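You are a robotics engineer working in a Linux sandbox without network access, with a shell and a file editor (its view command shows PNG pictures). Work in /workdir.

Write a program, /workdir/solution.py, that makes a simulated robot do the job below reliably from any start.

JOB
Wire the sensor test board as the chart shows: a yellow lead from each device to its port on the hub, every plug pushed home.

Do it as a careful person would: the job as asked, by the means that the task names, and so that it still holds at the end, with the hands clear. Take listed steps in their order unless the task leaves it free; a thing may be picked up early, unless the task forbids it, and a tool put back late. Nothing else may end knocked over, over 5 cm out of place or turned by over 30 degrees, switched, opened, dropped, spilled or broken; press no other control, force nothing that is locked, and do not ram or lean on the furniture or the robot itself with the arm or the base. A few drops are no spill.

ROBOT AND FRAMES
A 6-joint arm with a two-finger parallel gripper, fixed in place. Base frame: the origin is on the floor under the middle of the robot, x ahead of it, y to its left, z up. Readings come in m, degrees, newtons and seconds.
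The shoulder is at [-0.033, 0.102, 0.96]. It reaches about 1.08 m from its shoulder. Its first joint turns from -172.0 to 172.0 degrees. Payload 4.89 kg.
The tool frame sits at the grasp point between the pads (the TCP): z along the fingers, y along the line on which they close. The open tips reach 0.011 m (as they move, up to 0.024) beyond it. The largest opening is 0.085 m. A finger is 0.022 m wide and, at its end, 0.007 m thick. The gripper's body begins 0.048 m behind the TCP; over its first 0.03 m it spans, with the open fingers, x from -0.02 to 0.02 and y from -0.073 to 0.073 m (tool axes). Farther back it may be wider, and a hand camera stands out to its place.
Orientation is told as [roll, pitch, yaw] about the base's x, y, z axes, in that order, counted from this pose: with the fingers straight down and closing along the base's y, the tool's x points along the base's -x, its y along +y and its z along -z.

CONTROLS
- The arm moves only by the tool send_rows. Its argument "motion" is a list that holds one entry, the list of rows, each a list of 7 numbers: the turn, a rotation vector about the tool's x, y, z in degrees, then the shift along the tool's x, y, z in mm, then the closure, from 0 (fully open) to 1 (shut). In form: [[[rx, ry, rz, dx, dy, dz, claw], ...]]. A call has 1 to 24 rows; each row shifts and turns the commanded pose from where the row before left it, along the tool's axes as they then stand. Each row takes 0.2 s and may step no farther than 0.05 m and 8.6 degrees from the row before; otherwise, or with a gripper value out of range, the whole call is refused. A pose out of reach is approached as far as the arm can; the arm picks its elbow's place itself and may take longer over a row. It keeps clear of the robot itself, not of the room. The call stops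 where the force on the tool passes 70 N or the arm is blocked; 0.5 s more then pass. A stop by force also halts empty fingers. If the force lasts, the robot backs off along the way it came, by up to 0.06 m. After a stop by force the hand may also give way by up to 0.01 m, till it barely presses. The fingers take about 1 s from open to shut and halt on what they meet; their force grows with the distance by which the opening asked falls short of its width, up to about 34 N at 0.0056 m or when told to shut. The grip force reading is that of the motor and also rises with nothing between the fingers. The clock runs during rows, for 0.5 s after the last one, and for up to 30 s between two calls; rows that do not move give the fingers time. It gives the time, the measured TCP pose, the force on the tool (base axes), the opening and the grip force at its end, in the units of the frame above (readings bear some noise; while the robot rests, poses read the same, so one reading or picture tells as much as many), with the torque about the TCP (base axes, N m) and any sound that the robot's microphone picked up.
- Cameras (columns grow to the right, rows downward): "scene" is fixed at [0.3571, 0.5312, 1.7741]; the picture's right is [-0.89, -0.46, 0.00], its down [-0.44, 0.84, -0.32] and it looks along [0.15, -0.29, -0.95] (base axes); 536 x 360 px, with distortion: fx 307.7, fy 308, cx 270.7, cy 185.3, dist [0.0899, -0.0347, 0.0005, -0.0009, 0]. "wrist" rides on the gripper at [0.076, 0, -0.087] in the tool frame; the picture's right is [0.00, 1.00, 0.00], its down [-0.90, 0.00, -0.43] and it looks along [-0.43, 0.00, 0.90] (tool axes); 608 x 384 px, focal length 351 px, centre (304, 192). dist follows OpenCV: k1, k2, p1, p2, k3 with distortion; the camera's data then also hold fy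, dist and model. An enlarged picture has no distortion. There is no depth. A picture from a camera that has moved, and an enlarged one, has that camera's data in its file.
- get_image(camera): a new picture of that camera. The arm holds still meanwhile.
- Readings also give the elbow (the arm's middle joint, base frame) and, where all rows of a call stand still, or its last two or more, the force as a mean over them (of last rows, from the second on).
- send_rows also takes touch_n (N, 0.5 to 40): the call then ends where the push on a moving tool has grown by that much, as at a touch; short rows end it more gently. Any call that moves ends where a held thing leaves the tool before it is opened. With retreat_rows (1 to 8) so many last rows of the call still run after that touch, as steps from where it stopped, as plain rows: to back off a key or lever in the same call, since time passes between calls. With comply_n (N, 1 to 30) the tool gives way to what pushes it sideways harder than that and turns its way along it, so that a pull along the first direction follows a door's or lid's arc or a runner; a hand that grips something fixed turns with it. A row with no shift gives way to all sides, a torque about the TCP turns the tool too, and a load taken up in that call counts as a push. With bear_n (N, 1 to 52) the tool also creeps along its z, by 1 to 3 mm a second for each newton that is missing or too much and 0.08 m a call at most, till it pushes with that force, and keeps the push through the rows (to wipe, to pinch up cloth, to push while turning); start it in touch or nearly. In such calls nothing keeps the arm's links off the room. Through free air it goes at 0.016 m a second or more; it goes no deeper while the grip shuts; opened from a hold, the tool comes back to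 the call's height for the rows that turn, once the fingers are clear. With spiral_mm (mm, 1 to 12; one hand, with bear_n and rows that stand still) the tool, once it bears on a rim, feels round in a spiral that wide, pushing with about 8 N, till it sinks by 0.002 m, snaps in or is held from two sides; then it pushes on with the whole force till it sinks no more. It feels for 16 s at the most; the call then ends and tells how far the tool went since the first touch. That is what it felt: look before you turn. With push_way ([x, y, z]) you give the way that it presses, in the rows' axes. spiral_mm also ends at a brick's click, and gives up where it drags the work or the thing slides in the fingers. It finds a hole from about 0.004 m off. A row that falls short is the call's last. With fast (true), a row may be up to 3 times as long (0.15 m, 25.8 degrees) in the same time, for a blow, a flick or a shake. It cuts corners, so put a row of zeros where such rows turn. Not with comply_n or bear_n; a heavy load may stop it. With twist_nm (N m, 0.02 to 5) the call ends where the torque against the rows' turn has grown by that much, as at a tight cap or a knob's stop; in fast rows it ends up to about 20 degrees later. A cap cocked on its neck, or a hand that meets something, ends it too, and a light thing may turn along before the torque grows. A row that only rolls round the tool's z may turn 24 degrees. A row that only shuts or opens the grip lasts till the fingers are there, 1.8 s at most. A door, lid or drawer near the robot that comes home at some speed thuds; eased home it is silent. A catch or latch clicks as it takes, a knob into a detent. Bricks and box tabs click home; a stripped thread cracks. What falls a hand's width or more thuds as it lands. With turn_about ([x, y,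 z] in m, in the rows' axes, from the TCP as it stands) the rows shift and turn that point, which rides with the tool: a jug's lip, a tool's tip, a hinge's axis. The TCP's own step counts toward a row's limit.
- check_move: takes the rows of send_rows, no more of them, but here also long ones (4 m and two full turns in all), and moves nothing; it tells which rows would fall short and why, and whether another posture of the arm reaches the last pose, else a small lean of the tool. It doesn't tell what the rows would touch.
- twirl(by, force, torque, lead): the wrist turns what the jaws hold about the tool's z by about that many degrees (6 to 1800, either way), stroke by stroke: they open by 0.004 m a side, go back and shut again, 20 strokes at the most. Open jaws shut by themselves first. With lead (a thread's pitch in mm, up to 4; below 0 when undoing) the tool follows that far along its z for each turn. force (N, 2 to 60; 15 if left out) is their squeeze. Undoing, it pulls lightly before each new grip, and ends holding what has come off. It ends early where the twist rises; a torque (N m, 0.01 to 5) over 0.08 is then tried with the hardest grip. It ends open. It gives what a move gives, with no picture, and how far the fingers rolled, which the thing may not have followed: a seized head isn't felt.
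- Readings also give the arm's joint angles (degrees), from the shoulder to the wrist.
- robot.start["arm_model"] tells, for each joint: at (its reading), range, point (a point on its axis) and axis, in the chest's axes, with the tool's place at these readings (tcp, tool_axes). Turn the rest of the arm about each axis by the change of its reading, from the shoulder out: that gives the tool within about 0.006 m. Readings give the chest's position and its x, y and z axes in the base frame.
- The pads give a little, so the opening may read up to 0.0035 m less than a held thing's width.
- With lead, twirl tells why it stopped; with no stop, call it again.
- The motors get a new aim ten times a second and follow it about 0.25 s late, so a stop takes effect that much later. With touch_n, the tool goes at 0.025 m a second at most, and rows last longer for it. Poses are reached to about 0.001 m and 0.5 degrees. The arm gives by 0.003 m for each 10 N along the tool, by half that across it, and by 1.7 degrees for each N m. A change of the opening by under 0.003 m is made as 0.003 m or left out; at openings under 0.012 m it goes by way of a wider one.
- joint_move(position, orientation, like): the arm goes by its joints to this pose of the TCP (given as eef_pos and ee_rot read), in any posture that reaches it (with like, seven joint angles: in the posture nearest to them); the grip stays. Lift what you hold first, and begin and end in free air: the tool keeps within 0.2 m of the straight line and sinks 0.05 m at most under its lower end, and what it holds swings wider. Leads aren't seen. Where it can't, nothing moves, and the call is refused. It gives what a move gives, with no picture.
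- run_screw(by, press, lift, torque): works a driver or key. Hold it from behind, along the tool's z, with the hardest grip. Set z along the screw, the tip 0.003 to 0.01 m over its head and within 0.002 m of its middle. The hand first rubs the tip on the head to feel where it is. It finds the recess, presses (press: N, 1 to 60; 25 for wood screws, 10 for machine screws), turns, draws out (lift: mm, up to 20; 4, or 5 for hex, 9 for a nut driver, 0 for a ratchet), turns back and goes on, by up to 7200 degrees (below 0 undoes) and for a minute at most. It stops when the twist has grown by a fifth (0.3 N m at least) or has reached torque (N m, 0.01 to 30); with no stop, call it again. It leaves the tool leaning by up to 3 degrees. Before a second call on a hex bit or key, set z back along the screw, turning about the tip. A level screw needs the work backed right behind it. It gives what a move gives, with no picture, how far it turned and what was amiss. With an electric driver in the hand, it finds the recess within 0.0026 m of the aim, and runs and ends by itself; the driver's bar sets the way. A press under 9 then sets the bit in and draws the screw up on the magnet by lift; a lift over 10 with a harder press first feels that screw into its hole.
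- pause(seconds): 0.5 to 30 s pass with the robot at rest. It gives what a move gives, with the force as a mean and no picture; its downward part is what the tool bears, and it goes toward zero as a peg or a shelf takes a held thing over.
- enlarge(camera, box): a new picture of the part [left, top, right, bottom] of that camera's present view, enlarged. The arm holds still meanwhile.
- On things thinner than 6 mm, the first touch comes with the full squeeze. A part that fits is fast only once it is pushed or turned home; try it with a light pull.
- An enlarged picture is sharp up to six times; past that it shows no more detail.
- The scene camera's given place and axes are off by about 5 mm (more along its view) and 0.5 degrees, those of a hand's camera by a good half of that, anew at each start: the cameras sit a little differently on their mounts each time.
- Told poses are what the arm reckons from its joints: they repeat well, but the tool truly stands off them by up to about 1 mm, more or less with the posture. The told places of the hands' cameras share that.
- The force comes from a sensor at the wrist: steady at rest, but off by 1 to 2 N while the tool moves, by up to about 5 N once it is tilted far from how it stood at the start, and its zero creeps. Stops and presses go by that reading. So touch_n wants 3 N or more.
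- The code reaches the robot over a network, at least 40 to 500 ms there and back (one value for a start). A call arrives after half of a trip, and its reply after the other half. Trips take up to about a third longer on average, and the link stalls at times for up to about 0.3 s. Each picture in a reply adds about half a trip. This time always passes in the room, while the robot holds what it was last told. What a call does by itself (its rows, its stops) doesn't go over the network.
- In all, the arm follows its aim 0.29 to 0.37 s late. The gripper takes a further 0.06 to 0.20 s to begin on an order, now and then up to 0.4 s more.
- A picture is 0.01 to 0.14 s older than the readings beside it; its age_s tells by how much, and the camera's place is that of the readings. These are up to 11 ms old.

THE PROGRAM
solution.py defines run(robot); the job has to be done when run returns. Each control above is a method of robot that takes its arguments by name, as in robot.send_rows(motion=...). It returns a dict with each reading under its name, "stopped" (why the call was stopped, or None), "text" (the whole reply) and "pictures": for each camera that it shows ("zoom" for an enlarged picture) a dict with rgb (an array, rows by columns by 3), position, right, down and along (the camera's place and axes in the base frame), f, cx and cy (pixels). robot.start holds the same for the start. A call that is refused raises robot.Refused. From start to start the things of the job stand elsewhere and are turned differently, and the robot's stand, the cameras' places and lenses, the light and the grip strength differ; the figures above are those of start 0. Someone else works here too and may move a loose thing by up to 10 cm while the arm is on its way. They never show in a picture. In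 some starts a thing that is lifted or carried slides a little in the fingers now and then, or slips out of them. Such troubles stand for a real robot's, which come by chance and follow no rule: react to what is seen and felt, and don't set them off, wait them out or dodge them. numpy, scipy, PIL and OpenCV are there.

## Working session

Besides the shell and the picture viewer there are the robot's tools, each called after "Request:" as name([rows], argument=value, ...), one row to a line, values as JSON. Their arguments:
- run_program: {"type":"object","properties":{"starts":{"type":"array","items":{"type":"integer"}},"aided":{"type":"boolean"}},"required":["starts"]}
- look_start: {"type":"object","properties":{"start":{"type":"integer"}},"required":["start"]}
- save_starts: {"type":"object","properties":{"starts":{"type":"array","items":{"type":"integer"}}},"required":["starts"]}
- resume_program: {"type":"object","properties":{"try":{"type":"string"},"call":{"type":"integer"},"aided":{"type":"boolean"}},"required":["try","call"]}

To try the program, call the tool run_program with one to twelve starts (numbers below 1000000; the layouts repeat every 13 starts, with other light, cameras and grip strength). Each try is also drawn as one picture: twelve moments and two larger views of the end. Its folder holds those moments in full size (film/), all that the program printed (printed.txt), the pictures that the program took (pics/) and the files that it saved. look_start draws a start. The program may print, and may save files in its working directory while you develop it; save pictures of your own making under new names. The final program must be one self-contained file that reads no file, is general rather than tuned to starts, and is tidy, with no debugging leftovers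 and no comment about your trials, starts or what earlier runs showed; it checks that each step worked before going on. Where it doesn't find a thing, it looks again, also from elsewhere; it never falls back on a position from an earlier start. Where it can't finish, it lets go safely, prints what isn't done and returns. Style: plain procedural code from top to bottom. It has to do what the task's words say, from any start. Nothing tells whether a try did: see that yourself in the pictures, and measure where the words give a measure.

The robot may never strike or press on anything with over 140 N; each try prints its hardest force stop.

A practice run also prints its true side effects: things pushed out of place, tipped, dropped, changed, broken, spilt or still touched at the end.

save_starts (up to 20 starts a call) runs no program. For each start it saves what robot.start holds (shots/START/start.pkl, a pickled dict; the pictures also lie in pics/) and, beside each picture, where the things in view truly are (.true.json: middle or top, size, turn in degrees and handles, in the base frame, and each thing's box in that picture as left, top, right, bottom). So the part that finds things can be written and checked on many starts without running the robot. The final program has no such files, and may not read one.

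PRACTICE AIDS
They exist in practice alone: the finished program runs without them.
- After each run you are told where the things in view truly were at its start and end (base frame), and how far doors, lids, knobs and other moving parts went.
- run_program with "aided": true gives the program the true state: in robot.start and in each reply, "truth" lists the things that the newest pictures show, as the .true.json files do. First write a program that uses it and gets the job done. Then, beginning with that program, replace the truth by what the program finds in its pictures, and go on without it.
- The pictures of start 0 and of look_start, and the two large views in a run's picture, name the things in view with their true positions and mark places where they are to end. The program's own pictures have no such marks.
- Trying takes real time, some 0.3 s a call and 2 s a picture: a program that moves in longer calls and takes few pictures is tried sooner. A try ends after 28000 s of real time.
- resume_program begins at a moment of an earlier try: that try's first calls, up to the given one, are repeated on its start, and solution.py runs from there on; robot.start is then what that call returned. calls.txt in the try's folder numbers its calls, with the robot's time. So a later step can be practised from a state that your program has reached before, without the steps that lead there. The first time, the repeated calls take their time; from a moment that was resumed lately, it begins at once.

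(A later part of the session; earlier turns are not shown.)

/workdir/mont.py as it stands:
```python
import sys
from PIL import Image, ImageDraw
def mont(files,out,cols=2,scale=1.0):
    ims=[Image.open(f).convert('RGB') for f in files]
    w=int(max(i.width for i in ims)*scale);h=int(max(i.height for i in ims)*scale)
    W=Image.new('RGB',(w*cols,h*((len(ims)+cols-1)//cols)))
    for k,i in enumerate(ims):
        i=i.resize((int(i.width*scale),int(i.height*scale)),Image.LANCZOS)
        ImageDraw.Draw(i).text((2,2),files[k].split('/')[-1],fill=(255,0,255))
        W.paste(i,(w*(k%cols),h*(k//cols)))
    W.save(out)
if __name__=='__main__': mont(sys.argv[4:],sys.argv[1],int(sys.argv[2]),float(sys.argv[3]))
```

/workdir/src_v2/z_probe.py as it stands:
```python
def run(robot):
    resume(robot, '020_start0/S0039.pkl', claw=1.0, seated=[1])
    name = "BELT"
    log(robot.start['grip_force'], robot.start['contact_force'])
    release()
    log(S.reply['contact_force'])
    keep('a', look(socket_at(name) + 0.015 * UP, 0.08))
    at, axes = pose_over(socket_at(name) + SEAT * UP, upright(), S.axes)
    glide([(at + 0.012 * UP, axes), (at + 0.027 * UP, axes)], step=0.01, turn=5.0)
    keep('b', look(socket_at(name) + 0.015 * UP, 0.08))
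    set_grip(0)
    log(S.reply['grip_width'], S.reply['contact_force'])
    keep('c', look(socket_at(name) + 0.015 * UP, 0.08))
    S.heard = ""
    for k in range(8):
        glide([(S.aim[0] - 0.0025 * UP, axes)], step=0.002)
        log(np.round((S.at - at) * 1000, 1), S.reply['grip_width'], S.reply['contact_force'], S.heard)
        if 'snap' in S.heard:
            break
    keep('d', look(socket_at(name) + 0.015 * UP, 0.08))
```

```bash
cd /workdir && cat src/e_plan.py src/g_job.py src/z_main.py src/zz_debug.py src/z_probe.py
```

```text
# ---------------------------------------------------------------- looking for plugs

def heading_yaw(way):
    """The hand's yaw that puts the camera on the given side."""
    return np.degrees(np.arctan2(-way[1], -way[0]))


def loose(plugs):
    return [p for p in plugs if all(np.linalg.norm(p.middle - socket_at(name) - 0.017 * UP) > 0.013 for name in S.seated)]


def inspect(place, yaw, span, distance=0.27):
    """The loose plugs round a place, from two views."""
    poses = vantage(place, yaw, 18, distance, 125, (-0.22 * distance, 0.22 * distance))
    views = []
    for pose in sorted(poses, key=lambda pose: np.linalg.norm(pose[0] - S.at)):
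        travel(*pose, headroom=0.14)
        views.append(look(place, span))
    plugs = loose(find_plugs(views))
    log('found', [(*np.round(to_board(p.face) * 100).astype(int).tolist(), round(np.degrees(np.arctan2(p.way[1], p.way[0]))), round(np.degrees(np.arcsin(-p.way[2]))), round(p.score, 2)) for p in plugs])
    return plugs


def scan_side(side):
    """Pictures of the table on one side of the board, and the plugs that lie flat there."""
    travel(*vantage(on_board(0.05, side * 0.26, -SOCKET_HEIGHT), side * 80, 15, 0.42, 125)[0])
    views = [look(on_board(x, side * 0.26, -SOCKET_HEIGHT), 0.44) for x in (-0.05, 0.17)]
    plugs = distinct([p for view in views for p in find_plugs([view]) if side * to_board(p.face)[1] > 0.135])
    log("side", side, [(*np.round(to_board(p.face)[:2] * 100).astype(int).tolist(), round(p.score, 2)) for p in plugs])
    return views, plugs


def take_stock(side):
    """Note where the leads lie on one side of the board; gives their plugs."""
    S.sides[side], plugs = scan_side(side)
    for view in S.sides[side]:
        view.gap = cv2.distanceTransform(np.uint8(view.yellow < 0.5), cv2.DIST_L2, 3)
    S.resting += plugs
    return plugs


def rested(plug):
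    """Whether the plug still lies as it did before the present lead was moved."""
    return any(np.linalg.norm(plug.middle - p.middle) < 0.008 and plug.way @ p.way > 0.9 for p in S.resting)


def tethered(plug, views):
    """Whether the pictures show unbroken yellow from the plug to well over the board."""
    grid = plane_grid(on_board(0, 0, RADIUS - SOCKET_HEIGHT), *spin(S.yaw).T[:2], (0.3, 0.42), 0.0012)
    local = to_board(grid)
    at_plug = np.linalg.norm((grid - plug.middle)[..., :2], axis=-1) < 0.004
    over_board = np.all(np.abs(local[..., :2]) < (0.14, 0.16), axis=-1)
    yellow = np.max([sample(view.yellow, project(view, grid), 0) for view in views], axis=0) > 0.3
    labels = ndimage.label(ndimage.binary_dilation(yellow))[0]
    return np.intersect1d(labels[at_plug], labels[over_board]).any()


def clutter(points):
    """How close points on the table are to the leads that were last seen there, from 0 to 1."""
    gaps = [sample(view.gap, project(view, points), 1e3) * np.linalg.norm(points - view.at, axis=-1) / view.f
            for views in S.sides.values() for view in views]
    return np.exp(-np.min(gaps, axis=0) / 0.015)


# ---------------------------------------------------------------- planning

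def in_hand(slant):
    """Face and way, in the tool frame, of a plug that is gripped at a slant to the fingers."""
    s, c = np.sin(np.radians(slant)), np.cos(np.radians(slant))
    way, inward = np.array([s, 0, c]), np.sign(slant) * np.array([c, 0, -s])
    corners = np.array([[-FINGER_HALF, 0, FINGER_TIP], [FINGER_HALF, 0, FINGER_TIP]])
    return ((corners @ inward).min() + 0.0058) * inward + ((corners @ way).max() + 0.0035) * way, way


def upright():
    """Face and way, in the tool frame, of a plug that is gripped from behind."""
    return np.array([0, 0, FINGER_TIP + 0.0095]), np.array([0.0, 0.0, 1.0])


def poses_for(face, way, hold, rolls):
    """Tool poses, rolled about a plug's axis, that have the plug in the given hold."""
    level = unit(np.cross(way, UP)) if abs(way[2]) < 0.9999 else np.array([0.0, 1.0, 0.0])
    rolls = np.radians(np.asarray(rolls))[:, None]
    closing = np.cos(rolls) * level + np.sin(rolls) * np.cross(way, level)
    outside = np.stack([np.broadcast_to(way, closing.shape), closing, np.cross(way, closing)], -1)
    axes = outside @ np.array([hold[1], [0, 1, 0], np.cross(hold[1], [0, 1, 0])])
    return face - axes @ hold[0], axes


def grips(plug, slant, others):
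    """Tool poses that grip a plug at a slant, with their costs."""
    rolls = np.array([0, 5, -5, 10, -10, 15, -15, 25, -25, 45, -45, 70, -70, 90])
    at, axes = poses_for(plug.face, plug.way, in_hand(slant), np.concatenate([rolls, rolls + 180]))
    points, radii, _ = body_points(at, axes, JAWS)
    lift = np.clip(0.0006 - (room_at(points[:, :12]) - radii[:12]).min(-1), 0, 0.003)
    at = at + lift[:, None] * UP
    cost = strain(at, axes, JAWS, others, 0.001) + 0.5 * strain(at + 0.06 * UP, axes, JAWS)
    return at, axes, cost + 2 * axes[:, 2, 1] ** 2 + 250 * lift


def cord_side(hold, axes):
    """The level direction in which the cord leaves the hand while its plug points down."""
    return unit(axes[..., 0] * [1, 1, 0]) * (1 if hold[1][0] < -0.4 else -1)


def insertions(hold, name, toward):
    """Tool poses that have a held plug home in a socket, with their costs. The cord should leave toward a place."""
    at, axes = poses_for(socket_at(name) + SEAT * UP, -UP, hold, range(0, 360, 10))
    cost = strain(at, axes, 0.022, slack=0.001) + 0.5 * strain(at + 0.1 * UP, axes, 0.022)
    away = cord_side(hold, axes)
    eyes = at + axes @ (LENS + 0.02 * LENS_AXES[:, 2])
    cost += sum(0.5 * np.exp(-np.linalg.norm(eyes - socket_at(n) - 0.06 * UP, axis=1) / 0.03) for n in S.seated)
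    cost += 0.6 * (np.arccos(np.clip(away @ unit((toward - socket_at(name)) * [1, 1, 0]), -1, 1)) / (np.pi / 2)) ** 2
    return at, axes, cost


def plan_grip(plug, others, name=None, toward=None):
    """The cheapest grip of a plug, for a socket or else just to move it: its cost and the tool pose."""
    best = (np.inf, None)
    for slant in (25, 30, 35, 40, 45, -35, -45) if name else (45, 60, 75, 90, 105, -60, -75, -90):
        at, axes, cost = grips(plug, slant, others)
        if name and np.isfinite(cost.min()):
            cost += insertions(in_hand(slant), name, toward)[2].min() + abs(slant) / 25 + 0.5 * (slant < 0)
        elif not name:
            cost += axes[:, 2, 2] + 1
        if cost.min() < best[0]:
            best = (cost.min(), (at[cost.argmin()], axes[cost.argmin()]))
    return best


def lying(face, way):
    """A plug as it would lie flat there."""
    on_plate = np.all(np.abs(to_board(face)[:2]) < (0.15, 0.2))
    face = np.array([*face[:2], S.table + RADIUS + on_plate * PLATE_HEIGHT])
    return SimpleNamespace(face=face, way=way, middle=face - 0.017 * way)


def crowding(plug):
    """How much is in the way of a plug that is to lie there."""
    line = plug.face + np.linspace(0.02, -0.07, 7)[:, None] * plug.way
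    return clutter(line).mean() + np.exp(-(room_at(line + 0.03 * UP).min() - 0.01) / 0.008)


def awkwardness(plug):
    """How hard a plug that is left there will be to grip at a slant, though it may settle a little differently."""
    settled = [lying(plug.face - back * plug.way, spin(turn) @ plug.way)
               for back, turn in ((0, 0), (0.02, 0), (0, 0.35), (0, -0.35))]
    return np.mean([min(5, *(grips(p, slant, [])[2].min() + slant / 25 for slant in (35, 45))) for p in settled])


def landing(port, side):
    """Where to set down a lead's free plug while its other plug goes into the port."""
    def cost(plug):
        x, y, _ = to_board(plug.face)
        return (2 * crowding(plug) + awkwardness(plug) + 40 * x ** 2 + 5 * (side * y < 0)
                + sum(2 * np.exp(-np.linalg.norm(plug.face - tried) / 0.05) for tried in S.landings))

    places = [lying(socket_at(port) + 0.25 * way, way) for way in direction(np.radians(np.arange(0, 360, 8)), 0)]
    spot = min((p for p in places if abs(to_board(p.face)[0] - 0.005) < 0.095), key=cost).face
    log("landing", np.round(to_board(spot), 3))
    S.landings.append(spot)
    return spot


def slide_in(plug, others):
    """For a plug with others close by: a grip from above, and a start in line with it from which the fingers push those aside."""
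    at, axes, cost = grips(plug, 90, [])
    for ahead in (0.045, 0.06, -0.05, -0.07):
        start = ahead * unit(plug.way * [1, 1, 0])
        total = cost + strain(at + start, axes, JAWS, others, 0.001) + strain(at + start / 2, axes, JAWS, slack=0.001)
        if np.isfinite(total.min()):
            return (at[total.argmin()], axes[total.argmin()]), start
    return None, None


# ---------------------------------------------------------------- the job

def in_open(plug):
    return np.abs(to_board(plug.middle)[:2]).max() > 0.135


def search(places, doubt):
    """Look at the places in turn for a plug whose doubt is under 1; gives it and the others round it, or None."""
    for place in places:
        plugs = inspect(np.array([*place[:2], S.table + 0.015]), -80 * np.sign(to_board(place)[1]), 0.4, 0.32)
        found = confirm(sorted((p for p in plugs if doubt(p) < 1), key=lambda p: doubt(p) - 2 * p.score))
        if found:
            return found
    return None


def take_lead(first, port, side):
    """Grip a loose lead by a plug, a dropped lead before a fresh one; gives the spot for its other plug."""
    board = [on_board(x, side * y) for y in (0.1, -0.1) for x in (-0.06, 0.08)]
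    found = S.stray is not None and search([S.stray, *board], lambda p: rested(p) + 0.5 * (not in_open(p)))
    plugs = take_stock(side)
    spot = landing(port, side)

    def cost(plug):
        grip = plan_grip(plug, [p for p in plugs if p is not plug], first, spot)[0]
        return min(grip, 5) + 8 * np.linalg.norm(plug.face - spot) + 10 * max(0.8 - plug.score, 0)

    found = found or confirm(sorted(plugs, key=cost))
    if not found:
        plugs = take_stock(-side)
        found = confirm(sorted(plugs, key=cost))
    table = [on_board(x, side * y) for y in (0.3, -0.3, 0.45, -0.45) for x in (-0.07, 0.15)]
    found = found or search(board + table, lambda p: 0.5 * (not in_open(p)))
    if not found:
        S.shunned.clear()
        raise Trouble("no loose lead was found")
    plug, others = found
    pick_up(plug, others, first, spot, beside_board(np.sign(to_board(plug.face)[1])))
    if S.setbacks:
        lift_lead()
    return spot


def take_back(name):
    """Pull a half-wired lead out by the plug in this socket, and lift it clear of the others."""
    at, axes = poses_for(socket_at(name) + SEAT * UP, -UP, upright(), range(0, 360, 10))
    heading = spin(S.yaw) @ direction(np.pi / 2 + 1.1 * S.setbacks, 0)
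    k = (strain(at, axes, JAWS) + strain(at + 0.3 * UP, axes, JAWS).clip(0, 2) + 3 * (axes[:, :, 1] @ heading) ** 2).argmin()
    travel(at[k] + HOVER * UP, axes[k], headroom=0.14)
    if not glide([(at[k] + 0.003 * UP, axes[k])], step=0.005, touch_n=10):
        raise Trouble("the fingers did not get down to the seated plug")
    pull_out(name)
    lift_lead()


def finish_lead(device, port):
    """Find the free plug of the lead that is in the port, and push it into the device."""
    def doubt(plug):
        out = (plug.face - socket_at(port)) * [1, 1, 0]
        unlikely = rested(plug) or not in_open(plug) or np.linalg.norm(out) > 0.345
        log("tethered", np.round(to_board(plug.face) * 100), tethered(plug, views), unlikely) if not unlikely else None
        return unlikely or 0.7 * (not tethered(plug, views)) + 1 - unit(plug.way * [1, 1, 0]) @ unit(out)

    side = np.sign(to_board(S.stray)[1])
    views, plugs = scan_side(side)
    found = search([S.stray, on_board(0.1, 0.22 * side), on_board(-0.1, 0.22 * side)], doubt)
    snap("lying")
    if not found:
        S.stray = None
        raise Trouble("the lead's free plug was not found")
    S.resting += [p for p in plugs if np.linalg.norm(p.middle - found[0].middle) > 0.012]
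    pick_up(*found, device, socket_at(port), round_socket(port, side))
    plug_in(device, socket_at(port))
    withdraw()
    snap("done")


def empty_sockets(yaws, pitch):
    """Those of the sockets thought to be filled in which no plug shows, as seen from three sides."""
    shares = []
    for yaw in yaws:
        travel(*vantage(S.origin + 0.02 * UP, np.degrees(S.yaw) + yaw, pitch, 0.44, 135)[0])
        view = look(S.origin + 0.02 * UP, 0.52)
        keep("check", view)
        row = []
        for name in S.seated:
            front = unit((view.at - socket_at(name)) * [1, 1, 0])
            rim = RADIUS * np.array([spin(angle) @ front for angle in (-0.6, 0, 0.6)])
            points = socket_at(name) + rim + np.array([0.014, 0.019, 0.024])[:, None, None] * UP
            row.append(sample(view.yellow, project(view, points)).mean())
        shares.append(row)
    log("check", S.seated, np.round(np.array(shares, float) * 9).astype(int).tolist())
    return [name for name, seen in zip(S.seated, np.transpose(shares)) if np.sum(seen < 0.5) >= 2]


def check_plugs():
    """Strike the plugs that have come out from the list; if one was heard to, look twice for it."""
    empty = empty_sockets((0, 85, -85), 8)
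    if S.popped and not empty:
        empty = empty_sockets((-45, 45, 120), -12)
    S.seated, S.popped = [name for name in S.seated if name not in empty], False


def let_go():
    """After trouble: set down what the hand still holds beside the hub, open it and rise."""
    if S.held and S.reply["grip_width"] > 0.0015:
        side = 1 if to_board(S.at if S.stray is None else S.stray)[1] > 0 else -1
        S.stray = on_board(0, side * 0.2, -SOCKET_HEIGHT)
        at, axes = poses_for(S.stray + 0.03 * UP, -UP, S.held, range(0, 360, 10))
        cost = np.minimum(strain(at, axes, JAWS), 9) - axes[:, :, 1] @ S.axes[:, 1]
        glide(route((at[cost.argmin()], axes[cost.argmin()]), 0.12), step=0.025)
        glide([(S.at - 0.025 * UP, S.axes)], step=0.004, touch_n=5)
    release()
    withdraw()


def wire(device, port):
    """Bring the lead of a device on from where it stands: first into the port, then into the device."""
    side = np.sign(PORTS[port][1] if abs(PORTS[port][1]) > 0.04 else DEVICES[device][1] or PORTS[port][1])
    if port not in S.seated or S.stray is None:
        first = port
        if device in S.seated or port in S.seated:
            spot = landing(port, side)
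            take_back(device if device in S.seated else port)
        else:
            # Among other leads only an upright hand keeps clear, so the grip is changed in the device's socket.
            first = port if len(S.seated) < 6 else device
            spot = take_lead(first, port, side)
        lay_out(first, port, spot)
        plug_in(first, spot)
        if first != port:
            pull_out(first)
            plug_in(port, spot)
        withdraw()
    finish_lead(device, port)


def connect(device, port):
    """Wire one device, with fresh tries after trouble."""
    S.landings, S.shunned, S.stray = [], [], None
    for attempt in range(TRIES):
        log("=====", device)
        dump(f"S{S.reply['time_s']:04.0f}.pkl")
        try:
            return wire(device, port)
        except Trouble as trouble:
            log("TROUBLE", trouble)
            snap("trouble")
            S.setbacks += 1
            let_go()
        if S.popped:
            check_plugs()
        if attempt % 4 == 3 and port in S.seated:
            S.stray = None
    raise Trouble("too many tries at the lead of " + device)


def turn_of(device, pairs):
    """Sort key: outer ports come first, and of these and of the rest those that another lead will lie over."""
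    port = pairs[device]
    over = [rod_distance(socket_at(port), socket_at(other), socket_at(pairs[other])) for other in pairs if other != device]
    return abs(PORTS[port][1]) < 0.04, min(over)


def run(robot):
    S.robot, S.chest, S.focal = robot, np.array(robot.start["chest position"]), robot.start["pictures"]["wrist"]["f"]
    S.table, S.origin, S.chart = S.chest[2] - 0.22, None, None
    S.mount, S.balance = np.zeros(6), np.ones(3)
    S.claw, S.held, S.heard, S.popped = 0.0, None, "", False
    S.seated, S.sides, S.resting, S.stray, S.setbacks = [], {}, [], None, 0
    note(robot.start)
    S.aim = (S.at, S.axes)
    pairs = {}
    try:
        survey_board()
        pairs = read_chart()
        log("board", np.round(S.origin, 3), round(np.degrees(S.yaw)), pairs)
        set_grip(JAWS)
        take_stock(-1)
        order = sorted(pairs, key=lambda device: turn_of(device, pairs))
        for _ in range(14):
            todo = [device for device in order if device not in S.seated or pairs[device] not in S.seated]
            if not todo:
                break
            begun = [device for device in todo if device in S.seated or pairs[device] in S.seated]
            device = (begun or todo)[0]
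            connect(device, pairs[device])
            if S.popped or len(todo) == 1:
                check_plugs()
    except Trouble as trouble:
        print("Stopped:", trouble)
        let_go()
    for device in DEVICES:
        if device not in S.seated or pairs[device] not in S.seated:
            print("Not done: the lead of", device)
    log("SEATED", len(S.seated))
    dump("Send.pkl")




def log(*a):
    with open("log.txt", "a") as f:
        print(f"[{S.reply['time_s'] if hasattr(S, 'reply') else 0:.0f}]", *a, file=f)


def dump(name='S.pkl'):
    import pickle
    pickle.dump({k: v for k, v in vars(S).items() if k != 'robot'}, open(name, 'wb'))


def snap(tag):
    from PIL import Image
    if not hasattr(S, 'scene'):
        S.scene = {k: v for k, v in S.robot.get_image(camera='scene')['pictures']['scene'].items() if k != 'rgb'}
    p = S.scene
    d = S.origin - p['position']; z = d @ p['along']
    u = p['cx'] + p['f'] * (d @ p['right']) / z; v = p['cy'] + p['f'] * (d @ p['down']) / z; w = p['f'] * 0.4 / z
    r = S.robot.enlarge(camera='scene', box=[max(0, int(u - w)), max(0, int(v - w * .67)), min(536, int(u + w)), min(360, int(v + w * .67))])
    Image.fromarray(r['pictures']['zoom']['rgb']).save(f"s{S.reply['time_s']:04.0f}_{tag}.png")


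def keep(tag, data):
    import pickle
    pickle.dump(data, open(f"k{S.reply['time_s']:04.0f}_{tag}.pkl", 'wb'))


def resume(robot, path, **more):
    import pickle
    vars(S).update(pickle.load(open('/workdir/runs/' + path, 'rb')))
    S.robot = robot
    vars(S).update(more)
    note(robot.start)
    S.aim = (S.at, S.axes)
def run(robot):
    resume(robot, '024_start6/S0360.pkl', claw=1.0)
    print(np.round(S.at,3), np.round(angles_of(S.axes,S.at)), robot.start['joint angles'], robot.start['elbow'])
    print(robot.start['text'][:330])
    b, roll, fits = arm_at(S.at, S.axes)
    print(roll, fits, np.round(b[2],3), np.round(b[0],3))
    print([(j['range']) for j in pickle_start()['arm_model']['joints']] if 0 else '')
```

```bash
cd /workdir && cat src/f_grip.py; cat build.py sm.py pt.py
```

```text
# ---------------------------------------------------------------- gripping and plugging in

def take(plug, pose, start=0 * UP):
    """Grip a plug with the tool in the given pose, coming down at an offset from there, and lift it a little."""
    at, axes = pose
    face, way = (plug.face - at) @ axes, plug.way @ axes
    log("grip slant", round(np.degrees(np.arctan2(way[0], way[2]))), np.round(angles_of(axes, at)), np.round(to_board(plug.face), 3), np.round(plug.way, 2))
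    back = unit(UP - 0.6 * axes[:, 2])
    travel(at + start + 0.035 * back, axes, headroom=0.14)
    for gap in (0.012, 0.0):
        close = fit_plug([look(plug.middle, 0.09)], plug.face, plug.way)
        log("recheck", close and (round(close.score, 2), np.round((close.middle - plug.middle) * 1000, 1)))
        if close is None or close.score < 0.45 or np.linalg.norm(close.middle - plug.middle) > 0.006:
            S.shunned.append(plug.middle)
            raise Trouble("the plug is no longer where it was seen")
        if close.score > 0.6:
            at, plug = at + close.middle - plug.middle, close
        glide([(at + start + (gap + 0.003) * back, axes), (at + start + gap * back, axes)], step=0.008)
    if start.any():
        glide([(at, axes)], step=0.004, touch_n=8)
    set_grip(0)
    log("closed", S.reply["grip_width"], S.reply["grip_force"], S.reply["contact_force"])
    S.stray = plug.middle
    if holding():
        S.held = (face * [1, 0, 1], way)
        glide([(at + 0.03 * UP, axes)], step=0.012)
    if not holding():
        raise Trouble("the plug was missed")


def measure_hold():
    """Find how the held plug sits between the fingers, from the edges of its band and body."""
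    face, way = S.held
    view = look(S.at + S.axes @ (face - 0.01 * way), 0.1)
    slant = np.arctan2(way[0], way[2])
    slide, side, turn = (v.reshape(-1, 1) for v in np.meshgrid(
        np.arange(-0.01, 0.0101, 0.00025), np.arange(-0.004, 0.0041, 0.001), np.radians(np.arange(-26, 27, 2))))
    ways = np.hstack([np.sin(slant + turn), 0 * turn, np.cos(slant + turn)])
    faces = face + 0.015 * (ways - way) + slide * way + side * np.cross([0, 1, 0], way)
    fronts = np.cross([0, 1, 0], ways) * np.sign(np.cross([0, 1, 0], way) @ (LENS - face))
    arc = np.radians(np.linspace(-50, 50, 7))[:, None]
    rim = 0.007 * (np.cos(arc) * fronts[:, None] + np.sin(arc) * [0, 1, 0])
    pixels_per_mm = view.f / 130
    red = cv2.GaussianBlur(np.log(view.rgb[..., 0] + 8), (0, 0), 0.35 * pixels_per_mm)
    rise = np.gradient(red, axis=0) * pixels_per_mm * (-1 if (way @ LENS_AXES)[1] > 0 else 1)
    steps = [sample(rise, project(view, view.tool_at + ((faces - s * ways)[:, None] + rim) @ view.tool_axes.T), 0).mean(-1)
             for s in EDGES]
    band = np.minimum(-steps[0], 1) + np.minimum(steps[1], 1)
    score = band + np.minimum(np.abs(steps[2]), 0.5) - 0.03 * ((slide / 0.004) ** 2 + (side / 0.0012) ** 2 + (turn / 0.14) ** 2)[:, 0]
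    k = score.argmax()
    log("hold", np.round([slide[k, 0] * 1000, side[k, 0] * 1000, np.degrees(turn[k, 0])], 1), np.round([v[k] for v in steps], 2))
    keep("hold", (view, S.held, (faces[k], ways[k])))
    if min(-steps[0][k], steps[1][k]) > 0.18:
        S.held = (faces[k], ways[k])


def see_socket(name):
    """The socket's place as the camera shows it now, or as surveyed if its hole does not stand out."""
    view = look(socket_at(name) + 0.01 * UP, 0.1)
    step = 0.0002
    grid = plane_grid(socket_at(name), np.eye(3)[0], np.eye(3)[1], (0.0075, 0.0075), step)
    patch = plane_grid(np.zeros(3), np.eye(3)[0], np.eye(3)[1], (0.0055, 0.0055), step)
    hole = np.clip((np.linalg.norm(patch, axis=-1) - 0.0031) / 0.0005 + 0.5, 0, 1)
    score, place = best_match(flatten(view, view.rgb.mean(2), grid), hole)
    log("hole", round(score, 2), np.round((grid[place] - socket_at(name)) * 1000, 1))
    keep("hole", view)
    return grid[place] if score > 0.8 and np.linalg.norm(grid[place] - socket_at(name)) < 0.0013 else socket_at(name)


def pose_over(place, hold, axes):
    """The tool pose, turned like the given axes, that has a plug upright with its face at the place."""
    places, turns = poses_for(place, -UP, hold, range(0, 360, 2))
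    k = dot(turns[:, :, 1], axes[:, 1]).argmax()
    return places[k], turns[k]


def sweep(at, axes, attempt):
    """Circle the pin just over its socket, to shed the cords under the plug and push away those near the hole."""
    middle = at + (PIN + 0.002) * UP
    angles = 2.4 * attempt + (-1) ** attempt * np.radians(np.arange(0, 451, 30))
    for radius in (0.012, 0.009, 0.006):
        circle = middle + radius * direction(angles, 0)
        if np.isfinite(strain(circle, np.array([axes] * len(circle)), 0.016)).all():
            glide([(circle[0] + 0.007 * UP, axes)], step=0.008)
            glide([(circle[0] - 0.005 * UP, axes)], step=0.0015, touch_n=4)
            rise = (S.at[2] + 0.002 - middle[2]) * UP
            glide([(place + rise, axes) for place in (circle[0], *circle, middle)], step=0.007)
            log("NOTE swept", radius, np.round(rise[2] * 1000, 1))
            return


def find_hole(at, axes):
    """Lower the pin where it should enter, then to either side of that, until it sinks in; gives the shift or None."""
    for shift in (0, 0.0028, -0.0028, 0.0056, -0.0056):
        place = at + shift * unit(np.cross(UP, axes[:, 1]))
        glide([(np.array([*S.at[:2], at[2] + 0.016]), axes), (place + 0.015 * UP, axes)], step=0.006)
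        glide([(place - 0.008 * UP, axes)], step=0.002, touch_n=10)
        log("touch" if S.at[2] - at[2] < 0.0075 and not shift else "NOTE probe", shift, np.round((S.at - at) * 1000, 1), S.heard)
        if S.at[2] - at[2] < 0.0075:
            return shift
    return None


def push_home(name, at, axes, insist):
    """Push the held plug into the socket below it; tells whether it snapped in."""
    S.heard = ""
    shift = find_hole(at, axes)
    if shift is not None and "snap" not in S.heard:
        glide([(S.at - 0.015 * UP, axes)], step=0.002, touch_n=22)
        log("pushed", np.round((S.at - at) * 1000, 1), S.heard or "NOSNAP")
    if "snap" in S.heard:
        return True
    well_in = shift is not None and abs(shift) < 0.003 and S.at[2] - at[2] < 0.0047
    return (well_in or insist) and pin_caught() and press_shoulder(name)


def pin_caught():
    """Whether the held plug's pin is in a hole: it then resists a small move to either side."""
    at, axes = S.at + 0.0005 * UP, S.axes
    pushes = []
    for side in (1, -1):
        glide([(at + side * 0.003 * axes[:, 1], axes)] * 3)
        pushes.append(S.reply["contact_force"] @ axes[:, 1])
    glide([(at, axes)])
    log("NOTE caught", np.round(pushes, 1))
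    return pushes[1] - pushes[0] > 10.5


def release():
    """Ease off and open the fingers a little."""
    glide([(S.at + 0.0005 * UP, S.axes)])
    set_grip(JAWS)
    S.held = None


def withdraw():
    """Draw the open fingers back from a plug and up."""
    back = -S.axes[:, 2]
    glide([(S.at + 0.02 * back + 0.01 * UP, S.axes), (S.at + 0.05 * back + 0.07 * UP, S.axes)], step=0.015)


def grip_from_behind(name, rise=0.0):
    """Bring the open fingers upright over a plug that stands in this socket, and shut them."""
    at, axes = pose_over(socket_at(name) + (SEAT + rise) * UP, upright(), S.axes)
    glide([(at + 0.003 * UP, axes), (at, axes)], step=0.01, turn=5.0)
    set_grip(0)
    log("regrip", S.reply["grip_width"], S.reply["contact_force"])


def press_shoulder(name):
    """Let a half-inserted plug find its own line, and push on its shoulder; tells whether it snapped in."""
    release()
    grip_from_behind(name, 0.027)
    S.heard = ""
    glide([(S.at - 0.02 * UP, S.axes)], step=0.002, touch_n=28)
    log("SHOULDER", S.heard, np.round(S.at[2] - S.origin[2], 4))
    if "snap" in S.heard:
        return True
    release()
    grip_from_behind(name, 0.005)
    if not holding():
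        raise Trouble("the plug fell out of its socket")
    S.held = upright()
    return False


def plug_in(name, toward):
    """Push the held plug home and open the fingers; each further try has the hand turned another way."""
    tried = []
    for attempt in range(9):
        places, turns, cost = insertions(S.held, name, toward)
        cost += sum(np.clip(turns[:, :, 1] @ closing - 0.7, 0, 1) * 4 for closing in tried)
        if not np.isfinite(cost.min()):
            raise Trouble("the plug cannot be brought to its socket as it is held")
        at, axes = places[cost.argmin()], turns[cost.argmin()]
        log("insert", name, round(cost.min(), 2), np.round(angles_of(axes, at)))
        travel(at + HOVER * UP, axes, headroom=0.12)
        measure_hold()
        at, axes = pose_over(socket_at(name) + SEAT * UP, S.held, axes)
        glide([(at + 0.028 * UP, axes), (at + 0.025 * UP, axes)], step=0.016)
        if S.halt or not holding():
            raise Trouble("the plug did not get to its socket")
        at, axes = pose_over(see_socket(name) + SEAT * UP, S.held, axes)
        if attempt:
            sweep(at, axes, attempt)
            keep("swept", look(socket_at(name) + 0.01 * UP, 0.1))
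        if push_home(name, at, axes, attempt % 3 == 2):
            S.seated.append(name)
            release()
            return
        snap("failed")
        tried.append(axes[:, 1])
        glide([(S.at + 0.02 * UP, S.axes)], step=0.005)
    raise Trouble("the plug did not go home")


def pull_out(name):
    """With the fingers open round a seated plug or just above it: grip it from behind and pull it out."""
    grip_from_behind(name)
    if not holding() or S.reply["grip_width"] > 0.0155:
        raise Trouble("the seated plug was not gripped cleanly")
    S.heard, others_popped = "", S.popped
    glide([(S.at + 0.018 * UP, S.axes)], step=0.003, touch_n=35)
    log("pulled", S.heard, S.halt[:40])
    if "pop" not in S.heard and S.halt:
        raise Trouble("the plug did not come out")
    S.seated.remove(name)
    S.held, S.popped = upright(), others_popped


def lift_lead():
    """Raise the held plug until its lead hangs clear of the others; where it catches, pull from another side."""
    for k in range(8):
        inward = unit((S.chest - S.at) * [1, 1, 0])
        tops = np.array([[*S.at[:2], S.table + height] + shift * inward
                         for height in (0.45, 0.4, 0.35, 0.3, 0.2) for shift in (0, 0.05, 0.1, 0.15)])
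        top = tops[arm_at(tops + 0.04 * UP, np.array([S.axes] * len(tops)))[2].argmax()]
        first = np.array([*S.at[:2], max(S.at[2], S.table + 0.15)])
        clear = glide([(first, S.axes), (top, S.axes)], step=0.004, touch_n=5)
        if not holding():
            raise Trouble("the plug slipped out of the fingers")
        if clear or "out of reach" in S.halt:
            return
        lower = np.array([*S.at[:2], max(S.at[2] - 0.05, min(S.at[2], S.table + 0.15))])
        glide([(lower, S.axes), (lower + 0.05 * direction(2.4 * k, 0) * (lower[2] > S.table + 0.14), S.axes)], step=0.01)
    raise Trouble("the lead is caught")


def lay_out(name, port, spot):
    """Lift the whole lead and trail its free plug over the spot, in line with the port, on the way to a socket."""
    at, axes, cost = insertions(S.held, name, spot)
    inward = unit((socket_at(port) - spot) * [1, 1, 0])
    over = at - socket_at(name) + spot - 0.05 * cord_side(S.held, axes) - (0.02 if name == port else 0.06) * inward
    path = [over + 0.32 * UP, over + 0.25 * UP, over + 0.08 * inward + 0.225 * UP]
    k = (cost + 10 * sum(~arm_at(places, axes)[2] for places in path)).argmin()
    over_board = to_board(S.at)[1] * np.sign(to_board(spot)[1]) < 0.15
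    travel(path[0][k], axes[k], headroom=0.42 if over_board else 0.34)
    note(S.robot.pause(seconds=1.5))
    glide([(places[k], axes[k]) for places in path[1:]] + [(at[k] + HOVER * UP, axes[k])], step=0.02)
    S.stray = spot
    if not holding():
        raise Trouble("the plug slipped out of the fingers")


def put_down(choices):
    """Lay the held plug flat at the best of the given places, and let go."""
    options = []
    now = S.axes @ S.held[1]
    for plug in choices:
        at, axes = poses_for(plug.face + 0.001 * UP, plug.way, S.held, (0, 180))
        cost = strain(at, axes, JAWS, slack=0.003) + 0.4 * (2 - axes[:, :, 1] @ S.axes[:, 1] - plug.way @ now)
        if np.isfinite(cost.min()):
            cost += 2 * crowding(plug) + 2 * np.linalg.norm(plug.face - S.at) + awkwardness(plug) + sum(
                np.exp(-np.linalg.norm(plug.face - tried) / 0.02) for tried in S.landings)
            options.append((cost.min(), at[cost.argmin()], axes[cost.argmin()], plug))
    if not options:
        raise Trouble("there is no place to lay the plug")
    cost, at, axes, plug = min(options, key=lambda option: option[0])
    log("PUT DOWN", round(cost, 2), np.round(to_board(plug.face), 3), np.round(plug.way, 2))
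    travel(at + 0.02 * UP, axes, headroom=0.06)
    glide([(at, axes)], step=0.004, touch_n=5)
    release()
    withdraw()
    S.stray = plug.middle
    S.landings.append(plug.face)
    return plug


def beside_board(side):
    """Places for a loose lead's plug next to the board."""
    return [lying(on_board(x, side * y), spin(S.yaw) @ direction(np.radians(heading * side), 0))
            for x, y, heading in product((-0.07, -0.02, 0.03, 0.08), (0.22, 0.26), (-40, -65, -90))]


def round_socket(name, side):
    """Places on one side of the board for the free plug of a lead that is in this socket."""
    ways = direction(np.radians(np.arange(0, 360, 12)), 0)
    places = [lying(socket_at(name) + 0.215 * way + TAIL * spin(turn) @ way, spin(turn) @ way)
              for way in ways for turn in (0, 0.45, -0.45, 0.9, -0.9)]
    return [p for p in places if abs(to_board(p.face)[0]) < 0.12 and side * to_board(p.face)[1] > 0.16]


def fresh(plug):
    """Whether the plug has given trouble less than twice where it lies."""
    return sum(np.linalg.norm(plug.middle - place) < 0.012 for place in S.shunned) < 2


def confirm(plugs, within=0.02):
    """The first of the plugs that a close look bears out and the others round it, or None."""
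    for plug in filter(fresh, plugs):
        seen = [p for p in inspect(plug.middle, heading_yaw(plug.way), 0.2) if p.score > 0.65]
        seen.sort(key=lambda p: np.linalg.norm(p.middle - plug.middle))
        if seen and seen[0].score > 0.72 and np.linalg.norm(seen[0].middle - plug.middle) < within:
            return seen[0], seen[1:]
        if not seen and getattr(plug, "score", 0) > 0.78 and plug.views > 1:
            return plug, []
        S.shunned += [plug.middle] * 2
    return None


def pick_up(plug, others, name, toward, places):
    """Grip a plug so that it can go into the socket; one that lies badly is first moved to one of the places."""
    for _ in range(4):
        pose = plan_grip(plug, others, name, toward)[1]
        if pose:
            return take(plug, pose)
        pose, start = plan_grip(plug, others)[1], 0 * UP
        if pose is None:
            pose, start = slide_in(plug, others)
        if pose is None:
            break
        take(plug, pose, start)
        found = confirm([put_down(places)], 0.08)
        if not found:
            raise Trouble("the plug is not where it was put")
        plug, others = found
    S.shunned += [plug.middle] * 2
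    raise Trouble("the plug cannot be gripped where it lies")


import sys,glob,re
main=sys.argv[1]
parts=sorted(glob.glob('/workdir/src/[a-y]_*.py'))
s=''.join(open(p).read() for p in parts)+open('/workdir/src/'+main).read()
s+=open('/workdir/src/zz_debug.py').read()
open('/workdir/solution.py','w').write(s)
import sys,glob,re,os
# brief summary of runs
for d in sorted(glob.glob(f'/workdir/runs/{sys.argv[1]}_start*')):
    if not os.path.exists(d+'/log.txt'): continue
    out=[]; last=''
    for l in open(d+'/log.txt'):
        l=l.strip(); t=l.split(']')[0][1:]; b=l.split('] ',1)[-1]
        if b.startswith('board'): out.append(b[:32])
        elif b.startswith('====='): out.append('\n '+t+' '+b[6:]+':')
        elif b.startswith('grip slant'):
            n=[float(x) for x in re.findall(r'-?\d+\.?\d*',b)]
            import math
            out.append('g%d(%d,%d h%d d%d)'%(n[0],round(n[4]*100),round(n[5]*100),math.degrees(math.atan2(n[8],n[7])),math.degrees(math.asin(-n[9]))))
        elif b.startswith('closed'):
            n=[float(x) for x in re.findall(r'-?\d+\.?\d*',b)]
            if not 0.013<n[0]<0.0146 or max(map(abs,n[2:]))>7: out.append(b)
            gf=n[1]
        elif b.startswith('insert'): out.append('>'+re.match(r'insert (.*?) \d+\.\d+ \[',b).group(1))
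        elif b.startswith('hold'):
            n=[float(x) for x in re.findall(r'-?\d+\.?\d*',b)]
            if abs(n[0])>3 or abs(n[2])>6 or min(-n[3],n[4])<0.3: out.append(t+':'+b)
        elif b.startswith('HEARD pop'): pop=True; last='pop'; out.append('pop')
        elif b.startswith('pulled pop'): out.pop() if out[-1]=='pop' else 0
        elif 'NOSNAP' in b or re.match(r'TROUBLE|STOPPED|SPIRAL|SHOULDER|PUT|HEARD|route|pulled|NOTE',b): out.append(t+':'+re.sub(r'stopped in row \d+: (it sank.*|the force on the tool changed by as much as was ask)?','',b)[:60])
        elif b.startswith('SEATED'): out.append('\n '+t+' '+b+' grip %s'%gf)
    print(os.path.basename(d),*out)
import sys,glob,json,re
from mont import mont
# pt.py RUN cols scale t0-t1 ...   montage of the program's pictures by time
d=f'runs/{sys.argv[1]}'
calls=[l.split() for l in open(d+'/calls.txt') if re.search('enlarge|get_image',l)]
pics=sorted((f for f in glob.glob(d+'/pics/*.png') if 'zoom' in f),key=lambda f:int(f.split('/')[-1].split('_')[0]))
ts=[float(c[1]) for c in calls if 'enlarge' in c[3]]
assert len(ts)==len(pics),(len(ts),len(pics))
fs=[]
for r in sys.argv[4:]:
    a,b=map(float,r.split('-')); fs+=[f for f,t in zip(pics,ts) if a<=t<=b]
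print(fs); mont(fs,'v/m.png',int(sys.argv[2]),float(sys.argv[3]))
```

```bash
cd /workdir && python3 sm.py 026; sed -n '1,400p' runs/026_start100/log.txt | awk -F'[][]' '$2>=740 && $2<=1080' | cut -c1-220; ls runs/026_start100
```

```text
026_start100 board [0.555 0.26  0.778] 0 {'BE 
 35 BELT: g35(-4,28 h-67 d0) >1 g30(-6,31 h124 d0) >BELT 
 159 GATE: g35(7,-28 h89 d0) >8 g35(0,-32 h-79 d0) >GATE 262:hold [ 2.5  0.  -4. ] [-0.04 -0.07  0.3 ] 268:NOTE probe 0 [ 1.7  2.6 12.8] 270:NOTE probe 0.0028 [-1.4  2.1 12.6] 273:NOTE probe -0.0028 [ 3.  -2.5 10.2] 277:NOTE probe 0.0056 [-5.4  4.3 12.7] 280:NOTE probe -0.0056 [ 3.7 -3.2  9.9] >GATE 285:hold [3.3 1.  8. ] [-1.18  0.69  0.47] 291:STOPPED e [0.0, -1.4, 0.7] 296:NOTE swept 0.012 0.7 
 307 NEST B: g45(9,24 h-84 d0) >5 g25(-3,33 h114 d10) >NEST B 
 425 READY: 425:route unfit [0 1 1 1 1 1 1 1 1 1 1 1 1 1 1 1 1 1 1 1 1 1 1 1 g30(-9,-25 h106 d0) >READY >7 g25(-6,-28 h-109 d12) >READY 
 560 CLAMP: g60(-2,-23 h107 d0) 586:PUT DOWN 2.01 [ 0.08  -0.26  -0.031] [0. 1. 0.] g35(9,-26 h67 d0) >CLAMP >2 g45(-2,-22 h-112 d0) >CLAMP 
 708 NEST A: g105(-3,27 h-138 d-5) 732:PUT DOWN 2.38 [-0.07   0.26  -0.031] [-0. -1.  0.] g35(-7,26 h-100 d0) >NEST A >3 839:TROUBLE the lead's free plug was not found 
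 846 NEST A: >3 902:NOTE probe 0 [0.1 0.3 8.1] 905:NOTE probe 0.0028 [ 1.1 -2.2  8.3] 909:NOTE probe -0.0028 [-2.   2.3  3.9] 938:TROUBLE the plug cannot be gripped where it lies 
 944 NEST A: 979:TROUBLE the lead's free plug was not found 
 986 NEST A: 1008:pulled pop 1012:STOPPED  [1.1, 1.2, -2.2] 1014:STOPPED e [-0.1, 2.3, -3.6] 1016:STOPPED e [0.2, 2.4, -3.5] 1019:STOPPED e [0.4, 2.7, -5.5] 1023:STOPPED e [-3.1, -0.6, -4.5] 1026:STOPPED e [2.0, -0.1, -3.9] 1030:STOPPED e [-1.7, 2.9, -6.3] pop 1040:STOPPED  [-1.5, -1.8, -2.6] 1044:TROUBLE the lead is caught 1050:STOPPED e [0.7, 0.6, 1.5] 
 1071 NEST A: g25(0,-19 h148 d28) 1106:TROUBLE the plug is no longer where it was seen 
 1111 NEST A: g25(0,-20 h148 d29) 1148:TROUBLE the plug is no longer where it was seen 
 1153 NEST A: g30(8,4 h70 d16) closed 0.0 15.7 [-0.3, 0.9, 2.1] 1222:TROUBLE the plug was missed 
 1228 NEST A: g25(8,4 h76 d24) closed 0.0 19.7 [0.7, 1.1, 1.2] 1272:TROUBLE the plug was missed 
 1277 NEST A: g30(9,3 h66 d18) >NEST A 1359:hold [ 3. -1. -8.] [-0.91  0.72  0.44] 1367:pushed [0.9 1.1 1.9] NOSNAP 1371:NOTE caught [-8.4  6.7] 1380:SHOULDER snap 0.0574 >3 1434:TROUBLE the lead's free plug was not found 
 1439 NEST A: >3 1537:TROUBLE the lead's free plug was not found 
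 1546 SEATED 10 grip 25.4
026_start12 board [0.554 0.309 0.779] 0 {'BE 
 38 BELT: g35(-9,25 h-82 d0) >1 g35(-13,26 h150 d0) >BELT 
 167 GATE: g35(-3,-24 h85 d0) >8 g35(-10,-30 h-135 d0) >GATE 
 284 NEST B: g35(0,23 h-77 d0) >5 g45(-5,34 h87 d0) >NEST B 
 400 READY: g30(4,-22 h81 d0) >READY >7 g35(7,-25 h-43 d0) >READY 
 532 CLAMP: g35(13,-23 h69 d0) >CLAMP >2 g25(-2,-25 h-94 d28) >CLAMP 
 664 NEST A: g40(7,22 h-84 d0) >NEST A >3 g40(0,20 h65 d14) >NEST A 
 790 AIR: g90(19,24 h-98 d0) 820:PUT DOWN 2.37 [ 0.08   0.26  -0.031] [ 0.77 -0.64  0.  ] g45(8,25 h-72 d0) >AIR >6 895:pushed [0.1 0.5 6.2] NOSNAP >6 908:STOPPED e [0.4, -0.1, 0.9] 912:NOTE swept 0.012 0.9 g45(-5,24 h65 d0) >AIR 968:NOTE probe 0 [0.2 1.  8.6] 972:NOTE probe 0.0028 [-2.2  2.7 10.2] 975:NOTE probe -0.0028 [ 1.2 -0.9  9.8] 979:NOTE probe 0.0056 [-3.8  3.5 10. ] 982:NOTE probe -0.0056 [ 3.5 -4.5 10.1] >AIR 994:STOPPED e [0.0, -2.6, 1.7] 999:NOTE swept 0.012 1.2 
 1027 SEATED 14 grip 39.2
026_start6 board [0.556 0.209 0.778] 0 {'BE 
 35 BELT: g35(9,29 h-78 d0) >1 g40(6,31 h65 d0) >BELT 
 162 GATE: g35(-4,-26 h84 d0) >8 g35(-7,-31 h-100 d0) >GATE 
 276 NEST B: g35(-6,24 h-106 d0) >5 g30(1,33 h96 d8) >NEST B 
 386 READY: g30(5,-23 h98 d0) >READY >7 g35(7,-26 h-53 d0) >READY 
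 517 CLAMP: g35(15,-23 h105 d0) >CLAMP >2 583:NOTE probe 0 [-1.6  1.2  8. ] 586:NOTE probe 0.0028 [0.6 2.9 8.2] 590:NOTE probe -0.0028 [-1.2 -1.8  4.2] 592:pushed [-1.2 -1.7  2.5] NOSNAP 596:NOTE caught [-9.2  4.5] 603:SHOULDER  0.0585 >2 619:STOPPED e [1.0, 0.1, 1.3] 624:NOTE swept 0.012 1.4 g25(-6,-20 h-127 d23) >CLAMP 
 681 NEST A: g105(1,28 h-109 d0) 705:PUT DOWN 2.04 [-0.07   0.26  -0.031] [ 0. -1.  0.] g30(-7,26 h-88 d0) >NEST A >3 g45(1,21 h69 d9) >NEST A 
 828 AIR: g90(17,26 h-104 d0) 853:PUT DOWN 2.14 [ 0.08   0.26  -0.031] [ 0.42 -0.91  0.  ] g45(7,26 h-98 d0) >AIR 902:NOTE probe 0 [-1.1  0.4  9.8] 905:NOTE probe 0.0028 [-3.3 -1.6 10.3] 908:NOTE probe -0.0028 [ 1.9  1.3 10.3] 911:NOTE probe 0.0056 [-4.9 -1.9 10.2] 915:NOTE probe -0.0056 [ 4.8  1.9 10.4] >AIR 926:STOPPED e [3.4, -0.5, 0.8] 930:NOTE swept 0.012 1.2 >6 g45(0,27 h84 d0) >AIR 
 1024 SEATED 14 grip 32.8
026_start7 board [0.504 0.311 0.778] 0 {'BE 
 36 BELT: g45(-9,28 h-97 d0) >1 g40(0,30 h81 d0) >BELT 
 160 GATE: g35(5,-28 h100 d0) >8 g40(10,-30 h-47 d0) >GATE 
 267 NEST B: g40(10,22 h-83 d0) >5 g45(-10,31 h100 d0) >NEST B 
 373 READY: g30(-4,-24 h84 d0) >READY >7 g40(0,-25 h-94 d0) >READY 
 488 CLAMP: g35(12,-22 h89 d0) >CLAMP >2 g35(0,-21 h-64 d15) >CLAMP 
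 611 NEST A: g90(4,28 h-121 d0) 634:PUT DOWN 2.21 [-0.07   0.22  -0.031] [-0. -1.  0.] g30(-7,22 h-89 d0) >NEST A >3 698:hold [ 4.  0. -4.] [-0.45  0.63  0.01] 706:pushed [ 1.7 -0.5  0. ] NOSNAP 710:NOTE caught [-0.3  1.2] >3 716:hold [-4.2 -1.   2. ] [-0.68  0.61  0.07] 727:NOTE swept 0.012 -1.8 g35(0,20 h126 d18) >NEST A 
 787 AIR: g90(18,28 h-110 d0) 814:PUT DOWN 2.39 [-0.02   0.22  -0.031] [-0. -1.  0.] g45(-2,22 h-112 d0) >AIR >6 g35(-4,28 h115 d0) >AIR 
 956 SEATED 14 grip 28.1
[748] found [(0, 28, -3, -58, 0, 0.96), (-7, 26, -3, -101, 0, 0.94)]
[748] grip slant 35 [72. 55. -9.] [-0.073  0.261 -0.031] [-0.18 -0.98 -0.  ]
[752] recheck (0.92, array([0.4, 0.2, 0. ]))
[754] recheck (0.91, array([-0.2, -0. ,  0. ]))
[757] closed 0.014 25.4 [0.4, -0.8, -0.2]
[774] insert NEST A 0.24 [160. -35.   0.]
[776] hold [0.3 0.  0. ] [-0.89  0.65  0.74]
[778] hole 0.88 [-1.   0.8  0. ]
[782] touch 0 [0.4 0.6 6.1] 
[784] pushed [ 0.9  0.4 -0.5] snap
[790] regrip 0.014 [0.6, 1.0, 0.3]
[793] HEARD pop
[793] pulled pop 
[793] insert 3 0.67 [130.   0.   0.]
[796] hold [ 0.8 -1.  -2. ] [-0.59  0.63 -0.  ]
[798] hole 0.58 [0.  0.2 0. ]
[802] touch 0 [-1.   1.9  5.8] 
[804] pushed [-0.7  1.7 -0.5] snap
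[813] side 1.0 [(19, 29, 0.89), (22, 29, 0.88)]
[824] found [(0, 14, -3, 58, 27, 0.73)]
[830] found [(22, 30, -3, -76, 0, 0.87), (0, 14, -3, 60, 31, 0.86), (19, 29, -3, -76, 0, 0.86)]
[839] found [(0, 14, -3, 60, 26, 0.84)]
[839] TROUBLE the lead's free plug was not found
[846] ===== NEST A
[846] landing [ 0.031  0.228 -0.031]
[856] regrip 0.014 [0.7, 0.7, 2.0]
[859] HEARD pop
[859] pulled pop 
[894] insert 3 0.75 [130.   0.   0.]
[896] drift [-0.3 -1.3  4.2]
[896] hold [ 1.5  0.  -2. ] [-0.52  0.56 -0.01]
[898] hole 0.68 [-0.2  0.6  0. ]
[902] NOTE probe 0 [0.1 0.3 8.1] 
[905] NOTE probe 0.0028 [ 1.1 -2.2  8.3] 
[909] NOTE probe -0.0028 [-2.   2.3  3.9] 
[912] pushed [-1.6  2.5 -1.2] snap
[920] side 1.0 [(19, 29, 0.88), (22, 29, 0.88), (6, 16, 0.78)]
[930] found [(19, 29, -3, -76, 0, 0.88), (6, 16, -3, 94, 29, 0.81)]
[930] tethered [ 6. 16. -3.] True False
[930] tethered [ 6. 16. -3.] True False
[938] found [(6, 16, -3, 95, 28, 0.93)]
[938] TROUBLE the plug cannot be gripped where it lies
[944] ===== NEST A
[952] side 1.0 [(19, 29, 0.89), (22, 29, 0.88), (6, 16, 0.78)]
[963] found [(19, 29, -3, -76, 0, 0.87), (6, 16, -3, 94, 30, 0.83)]
[963] tethered [ 6. 16. -3.] True False
[963] tethered [ 6. 16. -3.] True False
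[970] found [(19, 29, -3, -76, 0, 0.86), (22, 29, -3, -76, 0, 0.86), (6, 16, -3, 94, 28, 0.79)]
[970] tethered [ 6. 16. -3.] True False
[970] tethered [ 6. 16. -3.] True False
[979] found [(6, 16, -3, 94, 28, 0.86)]
[979] tethered [ 6. 16. -3.] True False
[979] tethered [ 6. 16. -3.] True False
[979] TROUBLE the lead's free plug was not found
[986] ===== NEST A
[986] landing [-0.004  0.227 -0.031]
[1006] regrip 0.0136 [-2.1, 0.3, 2.1]
[1008] pulled  
[1012] HEARD pop
[1012] STOPPED stopped in row 15: the force on the tool changed by as much as was ask [1.1, 1.2, -2.2]
[1014] STOPPED stopped in row 4: the force on the tool changed by as much as was aske [-0.1, 2.3, -3.6]
[1016] STOPPED stopped in row 3: the force on the tool changed by as much as was aske [0.2, 2.4, -3.5]
[1019] STOPPED stopped in row 4: the force on the tool changed by as much as was aske [0.4, 2.7, -5.5]
[1023] STOPPED stopped in row 4: the force on the tool changed by as much as was aske [-3.1, -0.6, -4.5]
[1026] STOPPED stopped in row 4: the force on the tool changed by as much as was aske [2.0, -0.1, -3.9]
[1030] STOPPED stopped in row 4: the force on the tool changed by as much as was aske [-1.7, 2.9, -6.3]
[1036] HEARD pop
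[1040] STOPPED stopped in row 17: the force on the tool changed by as much as was ask [-1.5, -1.8, -2.6]
[1044] TROUBLE the lead is caught
[1050] STOPPED stopped in row 5: the force on the tool changed by as much as was aske [0.7, 0.6, 1.5]
[1071] check [1, 'BELT', 8, 'GATE', 5, 'NEST B', 7, 'READY', 2, 'CLAMP'] [[9, 9, 9, 8, 9, 9, 9, 9, 0, 9], [9, 9, 8, 9, 9, 8, 9, 9, 0, 9], [7, 9, 9, 9, 9, 9, 9, 0, 0, 9]]
[1071] ===== NEST A
S0035.pkl
S0159.pkl
S0307.pkl
S0425.pkl
S0560.pkl
S0708.pkl
S0846.pkl
S0944.pkl
S0986.pkl
S1071.pkl
S1111.pkl
S1153.pkl
S1228.pkl
S1277.pkl
S1439.pkl
Send.pkl
calls.txt
film
film.png
k0082_hold.pkl
k0084_hole.pkl
k0146_hold.pkl
k0148_hole.pkl
k0200_hold.pkl
k0202_hole.pkl
k0262_hold.pkl
k0264_hole.pkl
k0285_hold.pkl
k0287_hole.pkl
k0296_swept.pkl
k0350_hold.pkl
k0352_hole.pkl
k0412_hold.pkl
k0414_hole.pkl
k0468_hold.pkl
k0470_hole.pkl
k0488_hold.pkl
k0490_hole.pkl
k0547_hold.pkl
k0549_hole.pkl
k0628_hold.pkl
k0630_hole.pkl
k0649_hold.pkl
k0651_hole.pkl
k0696_hold.pkl
k0698_hole.pkl
k0776_hold.pkl
k0778_hole.pkl
k0796_hold.pkl
k0798_hole.pkl
k0896_hold.pkl
k0898_hole.pkl
k1060_check.pkl
k1064_check.pkl
k1071_check.pkl
k1359_hold.pkl
k1361_hole.pkl
k1392_hold.pkl
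k1394_hole.pkl
k1492_hold.pkl
k1494_hole.pkl
log.txt
pics
printed.txt
s0128_lying.png
s0159_done.png
s0243_lying.png
s0280_failed.png
s0307_done.png
s0390_lying.png
s0425_done.png
s0527_lying.png
s0560_done.png
s0681_lying.png
s0708_done.png
s0839_lying.png
s0839_trouble.png
s0938_lying.png
s0938_trouble.png
s0979_lying.png
s0979_trouble.png
s1044_trouble.png
s1106_trouble.png
s1148_trouble.png
s1222_trouble.png
s1272_trouble.png
s1434_lying.png
s1434_trouble.png
s1537_lying.png
s1537_trouble.png
solution.py
```

```bash
cd /workdir && cat kept.py | head -30; python3 kept.py 026_start100 2 0.9 's0708*.png' 's0839_l*.png' 's0938_l*.png' 's1044*.png'
```

```text
import pickle,numpy as np,glob,sys,off
from PIL import Image
from mont import mont
# kept.py RUN cols scale patterns...
m=off.load(); fs=[]
for pat in sys.argv[4:]:
    for f in sorted(glob.glob(f'runs/{sys.argv[1]}/{pat}')):
        if f.endswith('.png'): fs.append(f); continue
        v=pickle.load(open(f,'rb')); v=v[0] if isinstance(v,tuple) else v
        o='v/'+f.split('/')[-1][:-4]+'.png'; Image.fromarray((255*(v.rgb/255)**0.7).astype(np.uint8)).save(o); fs.append(o)
mont(fs,'v/m.png',int(sys.argv[2]),float(sys.argv[3]))
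```

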